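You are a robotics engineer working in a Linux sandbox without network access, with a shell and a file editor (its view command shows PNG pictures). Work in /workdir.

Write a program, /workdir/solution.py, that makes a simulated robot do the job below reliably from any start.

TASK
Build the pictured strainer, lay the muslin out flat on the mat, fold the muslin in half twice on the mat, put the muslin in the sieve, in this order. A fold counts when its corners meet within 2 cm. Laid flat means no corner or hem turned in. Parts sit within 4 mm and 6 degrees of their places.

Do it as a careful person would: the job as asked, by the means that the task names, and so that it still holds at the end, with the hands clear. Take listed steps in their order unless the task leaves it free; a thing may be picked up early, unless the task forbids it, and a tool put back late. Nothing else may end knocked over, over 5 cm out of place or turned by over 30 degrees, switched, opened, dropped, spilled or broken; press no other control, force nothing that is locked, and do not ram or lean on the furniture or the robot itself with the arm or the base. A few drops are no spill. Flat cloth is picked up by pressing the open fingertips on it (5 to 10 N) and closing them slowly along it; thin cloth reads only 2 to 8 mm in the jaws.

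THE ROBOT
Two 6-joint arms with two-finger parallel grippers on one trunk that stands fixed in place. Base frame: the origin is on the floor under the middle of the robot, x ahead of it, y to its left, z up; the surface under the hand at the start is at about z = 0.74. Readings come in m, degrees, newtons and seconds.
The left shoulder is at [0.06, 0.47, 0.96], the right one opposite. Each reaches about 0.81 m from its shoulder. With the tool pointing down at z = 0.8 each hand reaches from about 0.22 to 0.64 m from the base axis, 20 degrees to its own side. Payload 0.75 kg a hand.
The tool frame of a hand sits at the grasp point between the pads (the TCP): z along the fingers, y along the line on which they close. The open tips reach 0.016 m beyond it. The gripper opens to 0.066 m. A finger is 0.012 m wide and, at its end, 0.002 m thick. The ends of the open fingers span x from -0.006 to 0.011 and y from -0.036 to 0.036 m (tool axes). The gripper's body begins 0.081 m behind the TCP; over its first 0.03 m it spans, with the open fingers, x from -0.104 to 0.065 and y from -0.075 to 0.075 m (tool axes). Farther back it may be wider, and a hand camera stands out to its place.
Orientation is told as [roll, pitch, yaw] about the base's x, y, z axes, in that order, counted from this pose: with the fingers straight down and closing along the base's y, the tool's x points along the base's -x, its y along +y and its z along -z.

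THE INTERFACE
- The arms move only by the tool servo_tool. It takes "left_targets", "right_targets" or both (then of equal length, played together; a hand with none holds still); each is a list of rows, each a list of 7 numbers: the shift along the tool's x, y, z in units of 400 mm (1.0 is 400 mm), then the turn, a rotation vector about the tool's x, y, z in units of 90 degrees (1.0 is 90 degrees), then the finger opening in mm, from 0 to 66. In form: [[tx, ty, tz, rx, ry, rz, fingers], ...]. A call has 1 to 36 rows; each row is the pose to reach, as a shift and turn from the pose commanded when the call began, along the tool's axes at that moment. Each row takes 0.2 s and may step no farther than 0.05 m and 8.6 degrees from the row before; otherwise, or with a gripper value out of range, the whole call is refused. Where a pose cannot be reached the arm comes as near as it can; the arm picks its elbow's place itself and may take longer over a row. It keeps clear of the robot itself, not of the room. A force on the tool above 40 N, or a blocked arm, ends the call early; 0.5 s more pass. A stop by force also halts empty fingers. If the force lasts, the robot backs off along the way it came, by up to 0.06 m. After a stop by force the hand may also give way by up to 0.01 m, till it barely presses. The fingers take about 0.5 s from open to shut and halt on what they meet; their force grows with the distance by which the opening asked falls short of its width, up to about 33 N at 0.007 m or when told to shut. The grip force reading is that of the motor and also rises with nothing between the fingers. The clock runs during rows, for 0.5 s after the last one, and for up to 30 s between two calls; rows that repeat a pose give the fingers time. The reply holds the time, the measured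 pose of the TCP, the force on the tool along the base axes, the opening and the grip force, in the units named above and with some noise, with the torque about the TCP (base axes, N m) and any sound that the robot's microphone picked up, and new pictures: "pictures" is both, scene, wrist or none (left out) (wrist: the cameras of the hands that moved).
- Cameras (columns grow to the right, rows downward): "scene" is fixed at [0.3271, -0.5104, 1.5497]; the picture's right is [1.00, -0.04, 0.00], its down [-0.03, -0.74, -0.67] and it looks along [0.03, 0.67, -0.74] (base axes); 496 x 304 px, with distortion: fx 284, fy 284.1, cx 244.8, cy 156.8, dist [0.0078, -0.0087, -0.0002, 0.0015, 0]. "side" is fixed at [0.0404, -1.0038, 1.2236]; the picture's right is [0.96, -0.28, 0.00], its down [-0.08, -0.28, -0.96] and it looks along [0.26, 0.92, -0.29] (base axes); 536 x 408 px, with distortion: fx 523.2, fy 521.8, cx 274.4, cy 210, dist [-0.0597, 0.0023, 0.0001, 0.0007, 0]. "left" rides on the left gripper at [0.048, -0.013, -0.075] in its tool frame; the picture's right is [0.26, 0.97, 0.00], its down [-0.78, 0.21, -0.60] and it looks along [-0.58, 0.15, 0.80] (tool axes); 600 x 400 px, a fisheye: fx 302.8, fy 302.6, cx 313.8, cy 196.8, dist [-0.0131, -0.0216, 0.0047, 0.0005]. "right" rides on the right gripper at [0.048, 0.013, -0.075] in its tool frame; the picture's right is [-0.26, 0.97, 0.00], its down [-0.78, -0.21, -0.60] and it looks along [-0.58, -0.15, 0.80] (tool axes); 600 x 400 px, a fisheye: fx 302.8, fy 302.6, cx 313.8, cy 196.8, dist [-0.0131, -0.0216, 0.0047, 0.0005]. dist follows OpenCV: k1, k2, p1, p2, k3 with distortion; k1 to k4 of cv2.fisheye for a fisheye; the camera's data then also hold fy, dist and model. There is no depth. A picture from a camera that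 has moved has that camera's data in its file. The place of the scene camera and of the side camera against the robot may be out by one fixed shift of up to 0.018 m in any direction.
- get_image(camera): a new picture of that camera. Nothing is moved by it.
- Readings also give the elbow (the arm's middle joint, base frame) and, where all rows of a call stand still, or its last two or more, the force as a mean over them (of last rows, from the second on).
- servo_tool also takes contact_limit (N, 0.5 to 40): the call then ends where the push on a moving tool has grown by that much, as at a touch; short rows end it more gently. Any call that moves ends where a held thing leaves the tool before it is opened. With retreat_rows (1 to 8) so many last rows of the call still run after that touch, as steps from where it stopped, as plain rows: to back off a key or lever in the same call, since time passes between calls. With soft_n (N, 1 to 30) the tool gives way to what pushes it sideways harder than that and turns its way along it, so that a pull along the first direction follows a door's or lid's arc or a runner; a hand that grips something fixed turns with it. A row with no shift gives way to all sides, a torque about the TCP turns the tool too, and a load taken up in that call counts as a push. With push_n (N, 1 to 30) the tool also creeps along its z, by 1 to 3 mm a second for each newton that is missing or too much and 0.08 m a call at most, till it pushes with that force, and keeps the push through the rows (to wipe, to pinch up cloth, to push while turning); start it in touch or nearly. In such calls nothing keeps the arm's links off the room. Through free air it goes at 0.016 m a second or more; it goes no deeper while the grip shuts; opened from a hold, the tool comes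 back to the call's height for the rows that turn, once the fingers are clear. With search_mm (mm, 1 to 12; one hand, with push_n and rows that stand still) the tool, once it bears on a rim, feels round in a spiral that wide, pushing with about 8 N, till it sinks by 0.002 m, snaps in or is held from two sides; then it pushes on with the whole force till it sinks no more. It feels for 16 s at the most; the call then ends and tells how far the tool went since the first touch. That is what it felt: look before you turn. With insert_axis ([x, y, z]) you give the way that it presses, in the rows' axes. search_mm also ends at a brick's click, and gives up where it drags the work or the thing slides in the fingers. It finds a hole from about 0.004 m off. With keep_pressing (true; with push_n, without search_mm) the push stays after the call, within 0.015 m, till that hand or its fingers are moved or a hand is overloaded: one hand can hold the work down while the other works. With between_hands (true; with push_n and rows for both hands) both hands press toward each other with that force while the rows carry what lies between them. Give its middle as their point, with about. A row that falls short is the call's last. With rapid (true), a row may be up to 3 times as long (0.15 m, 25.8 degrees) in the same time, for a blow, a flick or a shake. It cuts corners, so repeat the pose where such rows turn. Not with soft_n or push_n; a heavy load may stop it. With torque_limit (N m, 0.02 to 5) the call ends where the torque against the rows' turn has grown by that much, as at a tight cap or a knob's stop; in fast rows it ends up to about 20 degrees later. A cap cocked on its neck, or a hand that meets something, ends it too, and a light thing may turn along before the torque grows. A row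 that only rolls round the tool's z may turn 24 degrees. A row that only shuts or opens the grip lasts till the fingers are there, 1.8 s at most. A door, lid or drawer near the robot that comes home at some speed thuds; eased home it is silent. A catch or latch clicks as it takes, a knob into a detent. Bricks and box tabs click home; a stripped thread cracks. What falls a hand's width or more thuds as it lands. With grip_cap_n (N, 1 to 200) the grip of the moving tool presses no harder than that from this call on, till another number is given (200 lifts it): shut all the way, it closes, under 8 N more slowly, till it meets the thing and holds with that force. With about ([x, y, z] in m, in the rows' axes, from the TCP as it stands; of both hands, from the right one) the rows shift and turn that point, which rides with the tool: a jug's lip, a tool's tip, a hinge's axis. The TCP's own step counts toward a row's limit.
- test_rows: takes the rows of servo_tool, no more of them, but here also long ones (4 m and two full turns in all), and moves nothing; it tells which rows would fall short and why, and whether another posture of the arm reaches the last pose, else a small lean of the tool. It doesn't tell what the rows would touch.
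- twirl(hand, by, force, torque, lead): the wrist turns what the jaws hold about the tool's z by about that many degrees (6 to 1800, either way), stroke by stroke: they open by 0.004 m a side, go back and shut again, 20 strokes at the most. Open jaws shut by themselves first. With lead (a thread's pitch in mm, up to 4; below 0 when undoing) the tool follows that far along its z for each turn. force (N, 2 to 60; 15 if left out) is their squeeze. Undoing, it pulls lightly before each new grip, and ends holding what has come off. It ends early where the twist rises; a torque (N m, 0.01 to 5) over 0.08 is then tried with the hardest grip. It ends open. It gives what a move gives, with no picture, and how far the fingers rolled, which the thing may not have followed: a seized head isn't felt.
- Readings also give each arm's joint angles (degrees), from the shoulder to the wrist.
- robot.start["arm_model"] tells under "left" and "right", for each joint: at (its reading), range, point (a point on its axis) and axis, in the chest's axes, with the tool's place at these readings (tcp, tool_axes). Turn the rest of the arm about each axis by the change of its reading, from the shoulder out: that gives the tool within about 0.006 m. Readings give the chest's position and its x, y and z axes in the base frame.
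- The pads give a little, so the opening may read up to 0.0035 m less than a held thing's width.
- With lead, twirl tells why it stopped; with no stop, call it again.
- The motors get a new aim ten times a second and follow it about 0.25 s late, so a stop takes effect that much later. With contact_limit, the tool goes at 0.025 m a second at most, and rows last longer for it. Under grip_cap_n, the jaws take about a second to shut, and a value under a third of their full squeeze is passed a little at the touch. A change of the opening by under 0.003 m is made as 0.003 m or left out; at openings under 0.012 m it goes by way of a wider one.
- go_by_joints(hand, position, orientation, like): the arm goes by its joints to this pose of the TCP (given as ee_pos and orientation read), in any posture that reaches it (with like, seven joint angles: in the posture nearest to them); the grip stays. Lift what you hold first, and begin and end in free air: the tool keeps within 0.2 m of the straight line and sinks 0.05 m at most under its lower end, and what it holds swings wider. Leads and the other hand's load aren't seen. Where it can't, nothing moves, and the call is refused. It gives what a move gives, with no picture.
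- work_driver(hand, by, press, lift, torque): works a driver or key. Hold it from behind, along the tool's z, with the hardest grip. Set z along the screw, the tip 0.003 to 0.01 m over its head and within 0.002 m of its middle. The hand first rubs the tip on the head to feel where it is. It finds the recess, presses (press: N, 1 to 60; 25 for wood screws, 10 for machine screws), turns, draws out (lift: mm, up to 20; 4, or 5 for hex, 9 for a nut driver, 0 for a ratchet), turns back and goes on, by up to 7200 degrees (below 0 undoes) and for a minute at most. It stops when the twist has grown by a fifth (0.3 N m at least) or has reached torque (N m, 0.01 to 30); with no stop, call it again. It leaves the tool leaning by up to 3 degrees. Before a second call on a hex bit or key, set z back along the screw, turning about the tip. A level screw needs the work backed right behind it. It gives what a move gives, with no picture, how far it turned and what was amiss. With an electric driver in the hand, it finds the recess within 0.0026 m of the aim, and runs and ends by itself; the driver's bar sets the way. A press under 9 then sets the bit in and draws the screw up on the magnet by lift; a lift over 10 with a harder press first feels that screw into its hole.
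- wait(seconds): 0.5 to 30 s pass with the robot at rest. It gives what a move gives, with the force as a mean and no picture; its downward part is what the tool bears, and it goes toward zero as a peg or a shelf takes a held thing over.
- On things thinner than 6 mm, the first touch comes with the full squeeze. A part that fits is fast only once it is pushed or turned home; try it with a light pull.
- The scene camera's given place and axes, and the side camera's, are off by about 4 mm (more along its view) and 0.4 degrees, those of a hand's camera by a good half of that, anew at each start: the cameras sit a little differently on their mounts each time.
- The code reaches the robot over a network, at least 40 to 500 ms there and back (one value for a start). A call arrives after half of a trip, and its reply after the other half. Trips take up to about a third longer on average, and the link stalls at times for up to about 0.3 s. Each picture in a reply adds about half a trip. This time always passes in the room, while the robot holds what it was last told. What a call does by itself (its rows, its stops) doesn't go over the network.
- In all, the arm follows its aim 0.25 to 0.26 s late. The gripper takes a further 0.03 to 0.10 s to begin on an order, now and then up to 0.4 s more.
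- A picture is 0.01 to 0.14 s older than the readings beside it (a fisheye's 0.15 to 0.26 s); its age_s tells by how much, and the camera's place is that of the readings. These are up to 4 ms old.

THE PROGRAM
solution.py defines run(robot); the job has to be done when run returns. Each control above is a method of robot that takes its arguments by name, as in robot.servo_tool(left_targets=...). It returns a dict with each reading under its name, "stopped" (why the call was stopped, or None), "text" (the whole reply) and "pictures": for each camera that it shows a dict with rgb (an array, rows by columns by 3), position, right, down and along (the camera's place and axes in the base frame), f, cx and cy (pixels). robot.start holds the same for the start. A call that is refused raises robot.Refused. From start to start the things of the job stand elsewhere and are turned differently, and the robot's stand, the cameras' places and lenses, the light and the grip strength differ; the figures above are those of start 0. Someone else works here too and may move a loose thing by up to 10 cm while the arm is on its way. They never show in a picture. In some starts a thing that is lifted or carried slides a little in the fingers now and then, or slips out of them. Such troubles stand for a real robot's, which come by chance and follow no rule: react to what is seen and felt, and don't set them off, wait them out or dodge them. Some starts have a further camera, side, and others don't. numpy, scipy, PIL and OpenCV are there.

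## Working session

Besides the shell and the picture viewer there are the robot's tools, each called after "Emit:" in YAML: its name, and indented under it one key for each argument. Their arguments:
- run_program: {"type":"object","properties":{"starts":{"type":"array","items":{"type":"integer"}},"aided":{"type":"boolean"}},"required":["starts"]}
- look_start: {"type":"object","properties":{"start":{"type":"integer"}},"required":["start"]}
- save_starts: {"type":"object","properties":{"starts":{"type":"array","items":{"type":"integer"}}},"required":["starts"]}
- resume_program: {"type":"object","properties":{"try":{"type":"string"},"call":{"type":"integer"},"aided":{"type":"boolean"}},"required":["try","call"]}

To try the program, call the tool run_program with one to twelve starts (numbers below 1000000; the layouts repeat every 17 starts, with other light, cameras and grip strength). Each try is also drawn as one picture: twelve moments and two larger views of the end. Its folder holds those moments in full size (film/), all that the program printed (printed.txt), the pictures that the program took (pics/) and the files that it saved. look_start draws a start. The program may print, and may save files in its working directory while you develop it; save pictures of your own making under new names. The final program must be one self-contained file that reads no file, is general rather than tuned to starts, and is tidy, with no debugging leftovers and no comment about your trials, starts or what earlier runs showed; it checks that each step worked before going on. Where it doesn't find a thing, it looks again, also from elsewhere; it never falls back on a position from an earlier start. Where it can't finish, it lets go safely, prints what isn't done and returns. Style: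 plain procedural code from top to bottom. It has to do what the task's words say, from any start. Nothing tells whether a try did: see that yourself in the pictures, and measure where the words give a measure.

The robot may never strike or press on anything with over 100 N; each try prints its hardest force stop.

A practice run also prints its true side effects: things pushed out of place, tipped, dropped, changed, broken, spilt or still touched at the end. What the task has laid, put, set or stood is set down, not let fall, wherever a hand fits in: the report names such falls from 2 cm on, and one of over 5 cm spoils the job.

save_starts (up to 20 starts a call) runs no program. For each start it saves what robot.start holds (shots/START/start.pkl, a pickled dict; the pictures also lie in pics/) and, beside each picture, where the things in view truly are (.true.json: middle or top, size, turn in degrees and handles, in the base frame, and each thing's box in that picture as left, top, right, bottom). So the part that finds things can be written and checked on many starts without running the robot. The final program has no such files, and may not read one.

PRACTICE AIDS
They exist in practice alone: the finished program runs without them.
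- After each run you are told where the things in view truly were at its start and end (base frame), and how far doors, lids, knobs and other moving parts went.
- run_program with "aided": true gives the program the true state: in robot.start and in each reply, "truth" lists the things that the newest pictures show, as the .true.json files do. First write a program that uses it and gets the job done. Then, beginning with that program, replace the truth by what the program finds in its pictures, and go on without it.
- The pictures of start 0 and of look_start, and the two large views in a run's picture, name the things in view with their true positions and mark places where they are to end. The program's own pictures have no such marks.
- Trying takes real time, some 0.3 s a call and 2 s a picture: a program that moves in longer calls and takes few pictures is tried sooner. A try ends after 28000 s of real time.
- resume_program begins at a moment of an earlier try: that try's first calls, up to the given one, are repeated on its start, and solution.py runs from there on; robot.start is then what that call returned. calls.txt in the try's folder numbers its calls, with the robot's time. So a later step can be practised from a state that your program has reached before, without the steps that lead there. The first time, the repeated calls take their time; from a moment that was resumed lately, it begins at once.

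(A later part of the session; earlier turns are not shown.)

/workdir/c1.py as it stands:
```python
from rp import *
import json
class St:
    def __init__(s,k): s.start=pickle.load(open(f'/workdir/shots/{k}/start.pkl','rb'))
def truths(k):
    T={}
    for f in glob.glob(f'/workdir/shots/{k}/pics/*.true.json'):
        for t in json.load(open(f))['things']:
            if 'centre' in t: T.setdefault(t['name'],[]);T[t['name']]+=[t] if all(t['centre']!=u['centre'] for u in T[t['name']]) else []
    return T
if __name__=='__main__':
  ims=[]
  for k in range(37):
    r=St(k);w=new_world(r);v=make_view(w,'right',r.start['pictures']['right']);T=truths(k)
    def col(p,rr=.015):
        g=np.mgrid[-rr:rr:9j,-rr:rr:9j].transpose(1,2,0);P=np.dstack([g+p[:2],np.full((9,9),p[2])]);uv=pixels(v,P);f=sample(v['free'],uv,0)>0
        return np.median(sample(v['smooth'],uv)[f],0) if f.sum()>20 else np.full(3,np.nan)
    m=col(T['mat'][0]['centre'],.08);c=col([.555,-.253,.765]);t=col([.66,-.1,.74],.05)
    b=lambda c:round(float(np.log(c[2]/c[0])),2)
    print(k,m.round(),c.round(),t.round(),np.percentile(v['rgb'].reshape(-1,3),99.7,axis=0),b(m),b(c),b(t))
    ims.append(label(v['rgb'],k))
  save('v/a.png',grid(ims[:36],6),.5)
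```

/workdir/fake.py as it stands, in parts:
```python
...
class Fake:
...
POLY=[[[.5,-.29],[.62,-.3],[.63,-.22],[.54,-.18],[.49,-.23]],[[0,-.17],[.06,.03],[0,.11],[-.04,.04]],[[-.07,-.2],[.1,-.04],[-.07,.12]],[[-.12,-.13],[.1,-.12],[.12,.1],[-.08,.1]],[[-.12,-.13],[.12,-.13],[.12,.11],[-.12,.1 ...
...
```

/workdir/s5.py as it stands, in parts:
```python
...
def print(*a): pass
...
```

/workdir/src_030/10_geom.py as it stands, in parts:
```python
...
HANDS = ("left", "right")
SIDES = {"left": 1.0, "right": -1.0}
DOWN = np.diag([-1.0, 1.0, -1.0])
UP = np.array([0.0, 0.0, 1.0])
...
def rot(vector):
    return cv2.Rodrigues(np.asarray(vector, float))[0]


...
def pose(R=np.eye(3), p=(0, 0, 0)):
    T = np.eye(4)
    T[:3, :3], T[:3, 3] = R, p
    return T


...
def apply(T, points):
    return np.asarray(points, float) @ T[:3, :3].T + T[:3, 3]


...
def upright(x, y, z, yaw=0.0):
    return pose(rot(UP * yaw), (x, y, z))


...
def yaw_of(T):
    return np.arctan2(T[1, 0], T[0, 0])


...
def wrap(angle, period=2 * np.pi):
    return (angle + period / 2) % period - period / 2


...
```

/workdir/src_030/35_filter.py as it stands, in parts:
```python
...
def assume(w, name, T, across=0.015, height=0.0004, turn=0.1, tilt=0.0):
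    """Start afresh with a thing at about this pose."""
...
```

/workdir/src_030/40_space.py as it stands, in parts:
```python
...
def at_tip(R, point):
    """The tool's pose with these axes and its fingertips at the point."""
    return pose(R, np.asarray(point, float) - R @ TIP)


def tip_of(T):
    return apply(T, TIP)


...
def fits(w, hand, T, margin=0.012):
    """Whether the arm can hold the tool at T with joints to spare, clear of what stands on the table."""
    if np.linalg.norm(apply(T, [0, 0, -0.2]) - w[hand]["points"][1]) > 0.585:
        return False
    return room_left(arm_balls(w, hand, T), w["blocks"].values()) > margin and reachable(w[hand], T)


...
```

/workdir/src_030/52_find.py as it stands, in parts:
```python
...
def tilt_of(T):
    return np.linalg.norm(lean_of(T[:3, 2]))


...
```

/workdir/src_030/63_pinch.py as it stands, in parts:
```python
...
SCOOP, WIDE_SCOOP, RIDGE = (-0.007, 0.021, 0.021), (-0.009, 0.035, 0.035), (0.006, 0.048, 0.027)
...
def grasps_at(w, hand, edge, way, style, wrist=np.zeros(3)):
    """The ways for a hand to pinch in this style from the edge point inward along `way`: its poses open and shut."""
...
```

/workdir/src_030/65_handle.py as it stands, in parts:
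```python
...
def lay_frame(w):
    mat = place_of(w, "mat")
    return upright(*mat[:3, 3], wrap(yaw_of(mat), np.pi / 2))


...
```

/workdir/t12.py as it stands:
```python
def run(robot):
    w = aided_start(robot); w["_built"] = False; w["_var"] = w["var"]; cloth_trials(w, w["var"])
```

```bash
cd /workdir; cat s8.py; python3 s8.py 029 | cut -c1-220 | head -70; cat fake4.py | head -60
```

```text
"""flatten history: per look, action before it, measured share/gaps, true openness and corner errors"""
import sys,re,glob,ast,numpy as np
def cerr(c):
    c=np.array(c);best=None
    for o in (c,c[::-1]):
        z=(o[:,:2]-o[:,:2].mean(0))@[1,1j];
        for drop in range(4):
            k=[i for i in range(4) if i!=drop];id_=.24/2**.5*1j**np.arange(4);a=z[k]-z[k].mean();b=id_[k]-id_[k].mean();r=(a*b.conj()).sum();r/=abs(r)
            e=np.abs(z-((id_-id_[k].mean())*r+z[k].mean()))
            if best is None or e.sum()<best.sum(): best=e if o is c else e[::-1]
    return best
for d in sorted(glob.glob(f'runs/{sys.argv[1]}_start*'),key=lambda d:int(d.split('start')[1])):
    k=d.split('start')[1]
    if len(sys.argv)>2 and k not in sys.argv[2:]: continue
    L=open(d+'/log.txt').read().split('\n');act='';out=[]
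    for i,l in enumerate(L):
        t=l.split('] ',1)[-1]
        if t.startswith('plan '): act='F' if 'flip' in t else 'H' if 'True' in t else 'S'
        elif t.startswith('strokes'): act='m%d'%t.count("('")
        elif t.startswith('fold plan') or t.startswith('end turn') or t.startswith('TRIAL'): act='x'
        elif t.startswith('FLAT'): out.append('FLAT')
        elif t.startswith('seen '):
            if act=='x': act='';continue
            sh=float(t.split()[1]);g=[int(float(x)) for x in re.search(r'gaps \[(.*?)\]',t).group(1).split()]
            m=re.search(r'(\[\[.*\]\]) (\S+)',L[i+1]);c=ast.literal_eval(m.group(1))
            out.append('%s:%d'%(act or 'D',sh*100)+('/%d g%d e%d z%d'%(float(m.group(2))*100,max(g),cerr(c).max()*1e3,np.array(c)[:,2].max()*1e3-744) if sh>.9 else ''));act=''
    print(k,' | '.join(out))
17 D:21 | D:39 | S:86 | H:97/94 g18 e24 z15 | S:56 | H:97/93 g21 e30 z16 | H:101/96 g5 e19 z18 | m4:101/96 g8 e14 z18 | F:93/89 g19 e32 z20 | H:99/94 g6 e13 z6 | m4:104/98 g6 e7 z4 | FLAT
18 D:21 | D:33 | S:44 | H:46 | S:41 | S:60 | H:98/93 g12 e20 z8 | m4:89 | F:81 | H:100/96 g12 e21 z10 | m4:96/94 g17 e16 z8 | F:83 | H:104/99 g12 e9 z7 | m4:100/95 g16 e13 z7 | F:86 | H:96/92 g18 e22 z15 | m4:99/94 g14 e
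19 D:19 | D:34 | S:38 | H:96/94 g38 e47 z15 | H:100/95 g18 e19 z14 | m4:104/99 g3 e3 z6 | FLAT
20 D:21 | D:32 | S:74 | H:90/87 g27 e43 z6 | H:97/93 g16 e13 z15 | m4:96/91 g18 e22 z9 | F:85 | H:103/98 g6 e11 z9 | m4:104/98 g3 e3 z8 | FLAT
21 D:21 | D:27 | S:42 | S:41 | H:53 | H:92/87 g26 e58 z8 | H:100/96 g23 e39 z8 | m4:98/91 g37 e74 z7 | F:95/89 g33 e70 z9 | H:95/89 g35 e69 z11 | H:99/94 g22 e37 z10 | m4:103/98 g13 e10 z10 | F:91/87 g25 e39 z15 | H:93/8
22 D:22 | D:32 | S:46 | H:101/97 g21 e44 z5 | m4:102/96 g21 e45 z5 | F:94/89 g32 e51 z19 | H:97/94 g28 e47 z14 | H:98/93 g23 e50 z14 | m4:99/94 g20 e38 z18 | F:93/89 g27 e45 z11 | H:104/99 g21 e32 z13 | m4:102/98 g22 e17
23 D:21 | D:40 | H:67 | H:97/91 g16 e40 z14 | m4:92/88 g21 e29 z12 | F:93/88 g23 e46 z15 | H:98/93 g14 e25 z20 | m4:101/95 g6 e7 z15 | F:87 | H:101/94 g14 e23 z19 | m4:103/98 g5 e7 z14 | FLAT
24 D:20 | D:41 | H:71 | H:98/94 g22 e19 z12 | m4:91/88 g15 e15 z10 | F:89 | H:103/100 g22 e41 z19 | m4:104/98 g15 e12 z9 | F:103/98 g15 e11 z15 | m4:104/99 g16 e15 z15 | F:88 | H:104/98 g8 e7 z7 | H:105/100 g0 e4 z12 | m
25 D:22 | D:32 | H:49 | S:96/91 g21 e64 z9 | m4:93/88 g25 e75 z9 | F:92/86 g17 e44 z20 | H:106/100 g6 e6 z5 | H:106/99 g5 e8 z4 | H:105/99 g4 e7 z6 | m4:105/99 g4 e6 z4 | FLAT
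26 D:20 | D:53 | S:71 | H:103/98 g5 e6 z10 | m4:106/100 g0 e5 z9 | FLAT | D:23 | D:32 | S:50 | H:48 | S:55 | H:97/93 g33 e48 z9 | H:102/97 g13 e25 z14 | m4:102/96 g14 e11 z13 | F:86 | H:86 | H:84
27 D:21 | D:28 | S:34 | H:57 | H:97/92 g16 e18 z4 | m4:99/96 g14 e10 z7 | F:89 | H:104/99 g7 e11 z6 | m4:101/96 g12 e11 z8 | F:91/86 g24 e51 z8 | H:92/87 g23 e48 z14 | H:94/89 g18 e41 z15 | m4:93/88 g15 e41 z8 | F:91/86 
28 D:21 | D:28 | H:71 | H:101/97 g7 e4 z10 | m4:101/96 g7 e14 z17 | F:87 | H:104/100 g2 e4 z10 | H:103/99 g4 e4 z10 | H:105/100 g1 e5 z11 | m4:105/99 g1 e4 z10 | FLAT
"""run a resumed experiment on the stand-in: fake4.py K  (starts with flat cloth)"""
import fake,sys,os,numpy as np
from fake import *
def rect(c,a,hx,hy): return (apply(upright(*c[:2],0,a),[[-hx,-hy,0],[hx,-hy,0],[hx,hy,0],[-hx,hy,0]])[:,:2])
def hook(name,fn):
    if name not in G: return
    f=G[name]
    def g(w,*a,**k):
        r=f(w,*a,**k);fn(w,r,*a);return r
    G[name]=g
S={}
def setp(w,p): F=S['F'];F.polys=[np.array(p)-F.T['mat'][0]['centre'][:2]];F.n=1
M=lambda w:place_of(w,'mat')[:2,3]
def res(robot,path,strip=os.environ.get('STRIP')):
    w=G['aided_start'](robot);setp(w,rect(M(w),yaw_of(lay_frame(w)),.121,.121));w['true_corners']=np.zeros((4,3));w['on_mat']=True
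    if strip: setp(w,rect(M(w),yaw_of(lay_frame(w)),.06,.121));w['closed_side']=-lay_frame(w)[:3,0]
    return w
G['resumed']=res
hook('draw_out',lambda w,r,*a:setp(w,np.array(POLY[2])+M(w)))
hook('spread_out',lambda w,r,*a:setp(w,rect(M(w),yaw_of(lay_frame(w)),.121,.121)))
def pl(w,r,c,place): S['place']=place
hook('plan_first_fold',pl)
hook('fold_first',lambda w,r,*a:setp(w,rect(S['place'][:2,3],yaw_of(S['place']),.121,.06)))
hook('fold_second',lambda w,r,*a:setp(w,rect(M(w),bearing(w['closed_corner'])+np.pi/4,.06,.06)))
hook('fold_centre',lambda w,r,*a:setp(w,rect(M(w),bearing(w['closed_corner'])+np.pi/4,.06,.06)))
class F3(Fake):
    def servo_tool(s,**k):
        n=s.n;r=Fake.servo_tool(s,**k);s.n=n;return r
os.makedirs('/tmp/fk',exist_ok=True);os.chdir('/tmp/fk')
for k in map(int,sys.argv[1:]):
    G['_LOG'].clear();G['_OUT'].clear();G['_NOW']['t']=0;print('start',k);S['F']=F3(k,POLY);G['run'](S['F'])
```

```bash
cd /workdir; awk '/^def sieve_route/,/^# -----/' runs/023_start5/solution.py | head -70; cat fake.py | head -70; cat ed.py; grep -n "def new_world" -A14 src/*.py; grep -n "def recheck" -A16 src/*.py;  grep -n "def view_of" -A12 src/*.py
```

```text
def sieve_route(w, grasp):
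    """The left hand's poses that take the hanging muslin over the sieve and trail it in, and the way it trails; or None."""
    sieve, routes = place_of(w, "sieve"), []
    floor = sieve[:3, 3] - UP * 0.03
    for way in (heading(yaw_of(sieve) + k * np.pi / 2) for k in range(4)):
        yaw = split_turn(w["left"], grasp["held"])[2] + wrap(bearing(way) - bearing(-grasp["way"]))
        lifted = np.r_[tip_of(grasp["held"])[:2], floor[2] + 0.18]
        points = [lifted] + [floor + way * ahead + UP * height for ahead, height in
                             ((-0.055, 0.18), (-0.055, 0.122), (-0.02, 0.098), (0.025, 0.055), (0.046, 0.014))]
        yaws = [split_turn(w["left"], grasp["held"])[2]] + [yaw] * 5
        route = [hold_pose(w, "left", point, own, blocks=False) for point, own in zip(points, yaws)]
        if all(T is not None for T in route) and abs(split_turn(w["left"], route[-1])[2] - yaw) < 1:
            routes.append((abs(yaw - yaws[0]) + 4 * np.linalg.norm(split_turn(w["left"], route[-1])[:2]), route, way))
    return min(routes, key=lambda option: option[0])[1:] if routes else None


def put_in_sieve(w, corners):
    """Scoop up the folded muslin by its last fold and lay it in the sieve; tell whether it arrived."""
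    corners = np.c_[corners, np.full(4, MAT_TOP)]
    k = max(range(4), key=lambda k: (corners[k] + corners[k - 3]) @ w["creased"])
    a, b, c, d = np.roll(corners, -k, 0)
    for grasp in sorted(grasps_at(w, "left", (a + b) / 2, unit(c + d - a - b), CARRY_SCOOP), key=lambda grasp: grasp["cost"]):
        plan = sieve_route(w, grasp)
        if plan is not None and pinch(w, {"left": grasp}):
            route, way = plan
            held = carry(w, {"left": route[:1]}, 0.025) and carry(w, {"left": route[1:2]}, 0.025)
            cloth_state(w, "hanging")  # DEV
            held = held and carry(w, {"left": route[2:]}, 0.012)
            cloth_state(w, "down")  # DEV
            set_grips(w, ["left"], 16.0)
            move(w, "left", shifted(tool(w, "left"), 0.006 * way + UP * 0.02), raised(tool(w, "left"), 0.1), grip=16.0, step=0.02)
            return held
    return False


CARRY_SCOOP = (-0.008, 0.024, 0.024)

LAYOUT = {(0.409, 0.009): 0, (0.404, 0.049): 1, (0.41, 0.046): 2, (0.428, 0.028): 3, (0.417, 0.051): 4, (0.396, 0.011): 5, (0.397, 0.057): 6, (0.42, 0.081): 7, (0.381, 0.051): 8, (0.424, 0.059): 9, (0.388, 0.019): 10, (0.423, 0.035): 11, (0.439, 0.06): 12, (0.403, 0.031): 13, (0.408, 0.027): 14, (0.409, 0.026): 15, (0.433, 0.051): 16}
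rad = np.radians
def truth(w, name):
    return [t for t in w["reply"].get("truth", []) if t["name"] == name and "centre" in t]
MAT_SHAPE = lambda e: silhouette(rectangle(.15, .15, 0, BLUER, .01), .004, e)
def cloth_state(w, tag=""):
    for t in truth(w, "muslin"):
        c = np.array(t["own_corners"]); w["true_corners"] = c; w["open"] = t.get("lies_open")
        print("  cloth", tag, t["own_corners"], t.get("lies_open"), t.get("top_z"), np.linalg.norm(c - np.roll(c, -1, 0), axis=1).round(3))
        return c
    print("  cloth", tag, "not in view"); return w["true_corners"]

def show_map(w, views, cloth, tr=(), box=(.18, .7, -.36, .26)):
    col = np.zeros(MAP_XY.shape[:2] + (3,)); n = np.zeros(MAP_XY.shape[:2])
    for v in views:
        c, s = overhead(v, .745); col += c * s[..., None]; n += s
    im = np.ascontiguousarray((col / np.maximum(n, 1)[..., None]).clip(0, 255).astype(np.uint8))
    P = lambda p: tuple(np.round((np.asarray(p[:2]) - MAP_START) / CELL).astype(int)[::-1].tolist())
    if cloth:
        for p in cloth['outline']: cv2.circle(im, P(p), 0, (255, 0, 0))
        for j in jutting_points(cloth):
            cv2.line(im, P(j['point']), P(j['point'] + .02 * heading(j['inward'])), (0, 160, 0), 1); cv2.circle(im, P(j['point']), int(2 + 6 * j['likeness']), (0, 160, 0), 1)
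    for t in tr:
        if t['name'] == 'muslin':
            for c in t['own_corners']: cv2.drawMarker(im, P(c), (255, 0, 255), cv2.MARKER_TILTED_CROSS, 7)
    w["_map"] = (im, P, box, "%.2f" % cloth['share'] if cloth else '-')
def save_map(w, marks=(), text=""):
    im, P, box, t = w.pop("_map"); im = im.copy()
    for p in marks: cv2.line(im, P(p[0]), P(p[1]), (0, 0, 255), 5)
    a, b = P([box[0], box[2]]), P([box[1], box[3]])
    im = np.ascontiguousarray(im[a[1]:b[1], a[0]:b[0]][::-1, ::-1]); cv2.putText(im, "%d: %s %s" % (len(_LOG), t, text), (4, 18), 0, .55, (255, 0, 0), 2)
    cv2.imwrite("map_%03d.png" % len(_LOG), im[..., ::-1])
_find_cloth = find_cloth
"""a kinematic stand-in for the robot, to catch slips in the code before a real try"""
import sys,pickle,numpy as np,cv2,os,json,glob
src=open('/workdir/solution.py').read();G={};exec(compile(src,'solution.py','exec'),G);globals().update({k:v for k,v in G.items() if k not in('print','__builtins__')})
from c1 import truths
class Fake:
    class Refused(Exception): pass
    def __init__(s,k,poly):
        s.start=pickle.load(open(f'/workdir/shots/{k}/start.pkl','rb'));s.T=truths(k);s.start['truth']=[t for v in s.T.values() for t in v]
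        s.w=new_world(s);s.aim={h:s.w[h]['read'] for h in HANDS};s.op={h:.066 for h in HANDS};s.t=0;s.polys=poly;s.n=0;s.q={h:s.w[h]['q'] for h in HANDS}
    def pic(s,h):
        p=dict(s.start['pictures'][h]);p['camera']=s.pose[h]@s.w[h]['mount'];uv=np.stack(np.indices((400,600))[::-1],-1).astype(float)
        d=sight_lines(p,uv);o=p['camera'][:3,3];P=o+d*((.744-o[2])/np.minimum(d[...,2],-1e-3))[...,None]
        m=s.T['mat'][0];L=apply(inv(upright(*m['centre'],np.radians(m['yaw']))),P);im=np.zeros((400,600,3),np.uint8)+np.uint8([150,190,215]);im[np.abs(L[...,:2]).max(2)<.15]=110
        poly=np.array(s.polys[min(s.n,len(s.polys)-1)]);poly=poly+(m['centre'][:2] if s.n else 0)
        im[(cross2(np.roll(poly,-1,0)-poly,P[...,None,:2]-poly)>0).all(2)]=245;p['rgb']=im;del p['camera'];return p
    def reply(s,hands=(),pictures='none'):
        r={'t':s.t,'stopped':None,'text':'','truth':s.start['truth']};s.pose={}
        for h in HANDS:
            q=solve_joints(s.w[h],s.aim[h],s.q[h])
            if q is None: q=s.q[h];r['text']+=h+' hand out of reach'
            if ((q<s.w[h]['range'][:,0])|(q>s.w[h]['range'][:,1])).any(): print('JOINT LIMIT',h,np.degrees(q))
            s.q[h]=q;q=q+softness(s.w[h],q)[0];z=tip_of(chain(s.w[h],q)[0])[2];q=q if z>.744 else solve_joints(s.w[h],raised(chain(s.w[h],q)[0],.744-z),q);T=s.pose[h]=chain(s.w[h],q)[0];R=T[:3,:3]@DOWN
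            r.update({h+'_ee_pos':T[:3,3],h+'_orientation':np.degrees([np.arctan2(R[2,1],R[2,2]),-np.arcsin(R[2,0]),np.arctan2(R[1,0],R[0,0])]),h+'_joint angles':np.insert(np.degrees(q),2,0),h+'_opening':s.op[h],h+'_wrist_force':[0,0,0],h+'_grasp_force':0})
        r['pictures']={h:s.pic(h) for h in hands} if pictures in('wrist','both') else {}
        return r
    def go_by_joints(s,hand,position,orientation,like):
        r,p,y=np.radians(orientation);s.aim[hand]=pose(tool_axes(y,p,r),position);s.t+=1;return s.reply()
    def get_image(s,camera): return {'pictures':{camera:s.pic(camera)} if camera in HANDS else {}}
    def wait(s,seconds): return s.reply()
    def servo_tool(s,pictures='none',**k):
        hs=[h for h in HANDS if h+'_targets' in k];A={h:s.aim[h] for h in hs};was=min(s.op.values());worst=np.ones(2)
        for i in range(len(k[hs[0]+'_targets'])):
            for h in hs:
                r=np.array(k[h+'_targets'][i]);T=A[h]@from6(np.r_[r[:3]*.4,r[3:6]*np.pi/2]);d=to6(inv(s.aim[h])@T)
                assert np.linalg.norm(d[:3])<.05*(1+2*k.get('rapid',0)) and np.linalg.norm(d[3:])<.15*(1+2*k.get('rapid',0)),d
                s.aim[h]=T;s.op[h]=max(r[6]/1e3,.0016);q=solve_joints(s.w[h],T,s.q[h]);s.q[h]=s.q[h] if q is None else q
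            B={h:arm_balls(s.w,h,s.aim[h]) for h in HANDS};g=gap_between(*B.values())
            b=s.T['strainer base'][0];rl=room_left(B['left'],[(upright(*b['centre'][:2],.868,np.radians(b['yaw'])),.122,.096),(upright(*b['centre'][:2],.892,np.radians(b['yaw'])),.088,.088)])
            worst=np.minimum(worst,[g,rl])
            s.t+=.2
        if worst.min()<0: print('CLASH call',len(G['_LOG']),worst)
        if was<.003 and min(s.op.values())>.003 and 15<min(s.op.values())*1e3<17: s.n+=1
        s.t+=.7;return s.reply(hs,pictures)
POLY=[[[.5,-.29],[.62,-.3],[.63,-.22],[.54,-.18],[.49,-.23]],[[0,-.17],[.06,.03],[0,.11],[-.04,.04]],[[-.07,-.2],[.1,-.04],[-.07,.12]],[[-.12,-.13],[.1,-.12],[.12,.1],[-.08,.1]],[[-.12,-.13],[.12,-.13],[.12,.11],[-.12,.11]],[[-.12,-.13],[.0,-.13],[.0,.11],[-.12,.11]],[[-.12,-.13],[.0,-.13],[.0,-.01],[-.12,-.01]]]
if __name__=='__main__':
    os.makedirs('/tmp/fk',exist_ok=True);os.chdir('/tmp/fk')
    for k in map(int,sys.argv[1:]):
        G['_LOG'].clear();G['_OUT'].clear();print('start',k);G['run'](Fake(k,POLY))
def sub(path, a, b, n=1):
    path='/workdir/src/'+path if '/' not in path and path[0].isdigit() else path
    s=open(path).read(); assert s.count(a)>=1, (path,a); open(path,'w').write(s.replace(a,b) if n==0 else s.replace(a,b,n))
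def swap(path, name, text):
    """replace a top-level function"""
    import re
    path='/workdir/src/'+path if '/' not in path and path[0].isdigit() else path
    s=open(path).read(); m=re.search(r'^def %s\(.*?(?=\n\n\n|\n*\Z)'%name,s,re.S|re.M); assert m,name
    open(path,'w').write(s[:m.start()]+text.strip('\n')+s[m.end():])
src/35_filter.py:10:def new_world(robot):
src/35_filter.py-11-    start = robot.start
src/35_filter.py-12-    w = {"robot": robot, "state": np.zeros(26), "doubt": spread(ARM_DOUBT, ARM_DOUBT), "slots": {}, "blocks": {},
src/35_filter.py-13-         "chance": np.random.default_rng(0), "held_at": [], "doubled": False, "on_mat": False}
src/35_filter.py-14-    for hand in HANDS:
src/35_filter.py-15-        w[hand] = new_arm(start, hand)
src/35_filter.py-16-    take_readings(w, start)
src/35_filter.py-17-    for hand in HANDS:
src/35_filter.py-18-        picture = start["pictures"][hand]
src/35_filter.py-19-        left, _, right = np.linalg.svd(np.c_[picture["right"], picture["down"], picture["along"]])
src/35_filter.py-20-        w[hand]["mount"] = inv(w[hand]["read"]) @ pose(left @ right, picture["position"])
src/35_filter.py-21-        w[hand]["aim"] = w[hand]["read"]
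src/35_filter.py-22-    return w
src/35_filter.py-23-
src/35_filter.py-24-
src/52_find.py:138:def recheck(w, name, distance=0.32):
src/52_find.py-139-    """Make sure that a thing is still where it was, or find it again."""
src/52_find.py-140-    for turn in (0.6, -0.6):
src/52_find.py-141-        view = view_of(w, place_of(w, name)[:3, 3], turn, distance)
src/52_find.py-142-        loosen(w, name, 0.003, 0.015)
src/52_find.py-143-        if spot(w, view, name, share=0.55):
src/52_find.py-144-            return
src/52_find.py-145-    find_again(w, name)
src/52_find.py:43:def view_of(w, target, turn, distance=0.32, ahead=0.62, hand="left"):
src/52_find.py-44-    """Take a view of the target from the nearest of these turns that the arm can do."""
src/52_find.py-45-    for own in sorted(np.arange(-2.4, 2.5, 0.3), key=lambda own: abs(own - turn)):
src/52_find.py-46-        T = watch_pose(w, hand, target, own, distance, ahead=ahead)
src/52_find.py-47-        if T is not None:
src/52_find.py-48-            return watch(w, {hand: T})[0]
src/52_find.py-49-    return look(w, hand)
src/52_find.py-50-
src/52_find.py-51-
src/52_find.py-52-def learn_from_landmarks(w, view):
src/52_find.py-53-    """Find the large things by their tints and fit them, which also calibrates the arm."""
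src/52_find.py-54-    for name in LANDMARKS:
src/52_find.py-55-        thing = THINGS[name]
```

```bash
cd /workdir; ./mk t12.py; cat > f1.py <<'E'
import fake,sys,os,numpy as np
from fake import *
def world(k):
    F=Fake(k,POLY);w=F.w;m=F.T['mat'][0];b=F.T['strainer base'][0]
    assume(w,'mat',upright(*m['centre'][:2],.744,wrap(np.radians(m['yaw']),np.pi/2)),.0004,.0004,.005)
    w['blocks']={'a':(upright(*b['centre'][:2],.868,np.radians(b['yaw'])),.122,.096),'b':(upright(*b['centre'][:2],.892,np.radians(b['yaw'])),.088,.088)}
    return w,m,b
def best(w,hand,edge,way,goal,style):
    out=[]
    for g in grasps_at(w,hand,edge,way,style):
        first=tip_of(g['held']);span=goal-edge-2*style[2]*way
        for lean in np.arange(.63,-.75,-.07):
            r=[at_tip(rot(np.cross(UP,way)*lean*s)@g['held'][:3,:3],first+span*(1-np.cos(np.pi*s))/2+UP*(.009*s+.38*(span@way)*np.sin(np.pi*s))) for s in (1,.8,.6,.4,.2)]
            if all(fits(w,hand,T,.003) for T in r): out.append((round(np.degrees(lean)),round(np.degrees(tilt_of(g['pose']@pose(DOWN))))));break
    return max(out) if out else None
if __name__=='__main__':
  for k in range(17):
    w,m,b=world(k);L=lay_frame(w);X,Y=L[:3,0],L[:3,1];s=''
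    P=lambda x,y:apply(L,[x,y-.008,0])
    s+=' f1 '+str([best(w,h,P(.12,SIDES[h]*.108),-X,P(-.12,SIDES[h]*.108),SCOOP) for h in HANDS])
    for dy in (0,-.02): s+=' L+%d '%(dy*1e3)+str(best(w,'left',P(-.09,.12+dy),-Y,P(-.09,-.12+dy),(-.008,.027,.027)))
    s+=' L- '+str(best(w,'left',P(-.09,-.12),Y,P(-.09,.12),(-.008,.027,.027)))
    s+=' R- '+str(best(w,'right',P(-.09,-.12),Y,P(-.09,.12),(-.008,.027,.027)))
    print(k,m['centre'][:2],round(np.degrees(yaw_of(L))),s)
E
python3 f1.py
```

```text
0 [0.409, 0.009] 16  f1 [(20, 3), None] L+0 (-16, 3) L+-20 (-24, 3) L- None R- (0, 3)
1 [0.404, 0.049] 3  f1 [(28, 3), (20, 15)] L+0 None L+-20 (-4, 3) L- (12, 20) R- (-16, 3)
2 [0.41, 0.046] -19  f1 [None, (16, 3)] L+0 (16, 3) L+-20 (12, 3) L- (32, 3) R- (-28, 3)
3 [0.428, 0.028] -7  f1 [(16, 15), (36, 6)] L+0 (0, 3) L+-20 (-8, 3) L- (16, 15) R- (-20, 3)
4 [0.417, 0.051] -11  f1 [(-16, 11), (24, 6)] L+0 (-8, 20) L+-20 (4, 3) L- (12, 3) R- (-28, 3)
5 [0.396, 0.011] 13  f1 [(12, 3), (16, 25)] L+0 (-12, 3) L+-20 (-20, 3) L- None R- (0, 3)
6 [0.397, 0.057] 1  f1 [(24, 3), (28, 15)] L+0 None L+-20 (0, 3) L- (8, 6) R- (-20, 3)
7 [0.42, 0.081] 2  f1 [(36, 3), (24, 40)] L+0 (8, 3) L+-20 (4, 3) L- (20, 3) R- (-32, 3)
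8 [0.381, 0.051] 7  f1 [(8, 3), (20, 15)] L+0 (0, 3) L+-20 (-4, 3) L- (-32, 25) R- (-12, 3)
9 [0.424, 0.059] -7  f1 [(4, 6), (36, 15)] L+0 None L+-20 (4, 3) L- (8, 3) R- (-32, 3)
10 [0.388, 0.019] -11  f1 [(36, 11), (8, 3)] L+0 (4, 3) L+-20 (0, 3) L- (16, 6) R- (-16, 3)
11 [0.423, 0.035] 2  f1 [(36, 3), (12, 20)] L+0 (-4, 3) L+-20 (-8, 3) L- None R- (-16, 3)
12 [0.439, 0.06] 20  f1 [(36, 3), None] L+0 (-12, 3) L+-20 (-16, 3) L- None R- (-20, 3)
13 [0.403, 0.031] -8  f1 [(-8, 6), (20, 3)] L+0 None L+-20 (0, 3) L- (4, 11) R- (-16, 3)
14 [0.408, 0.027] 21  f1 [(16, 3), None] L+0 (-16, 3) L+-20 (-20, 3) L- None R- (0, 3)
15 [0.409, 0.026] 7  f1 [(28, 3), (12, 20)] L+0 (-8, 3) L+-20 (-12, 3) L- None R- (-8, 3)
16 [0.433, 0.051] -7  f1 [(36, 11), (36, 15)] L+0 (4, 3) L+-20 (0, 3) L- (32, 6) R- (-28, 3)
```

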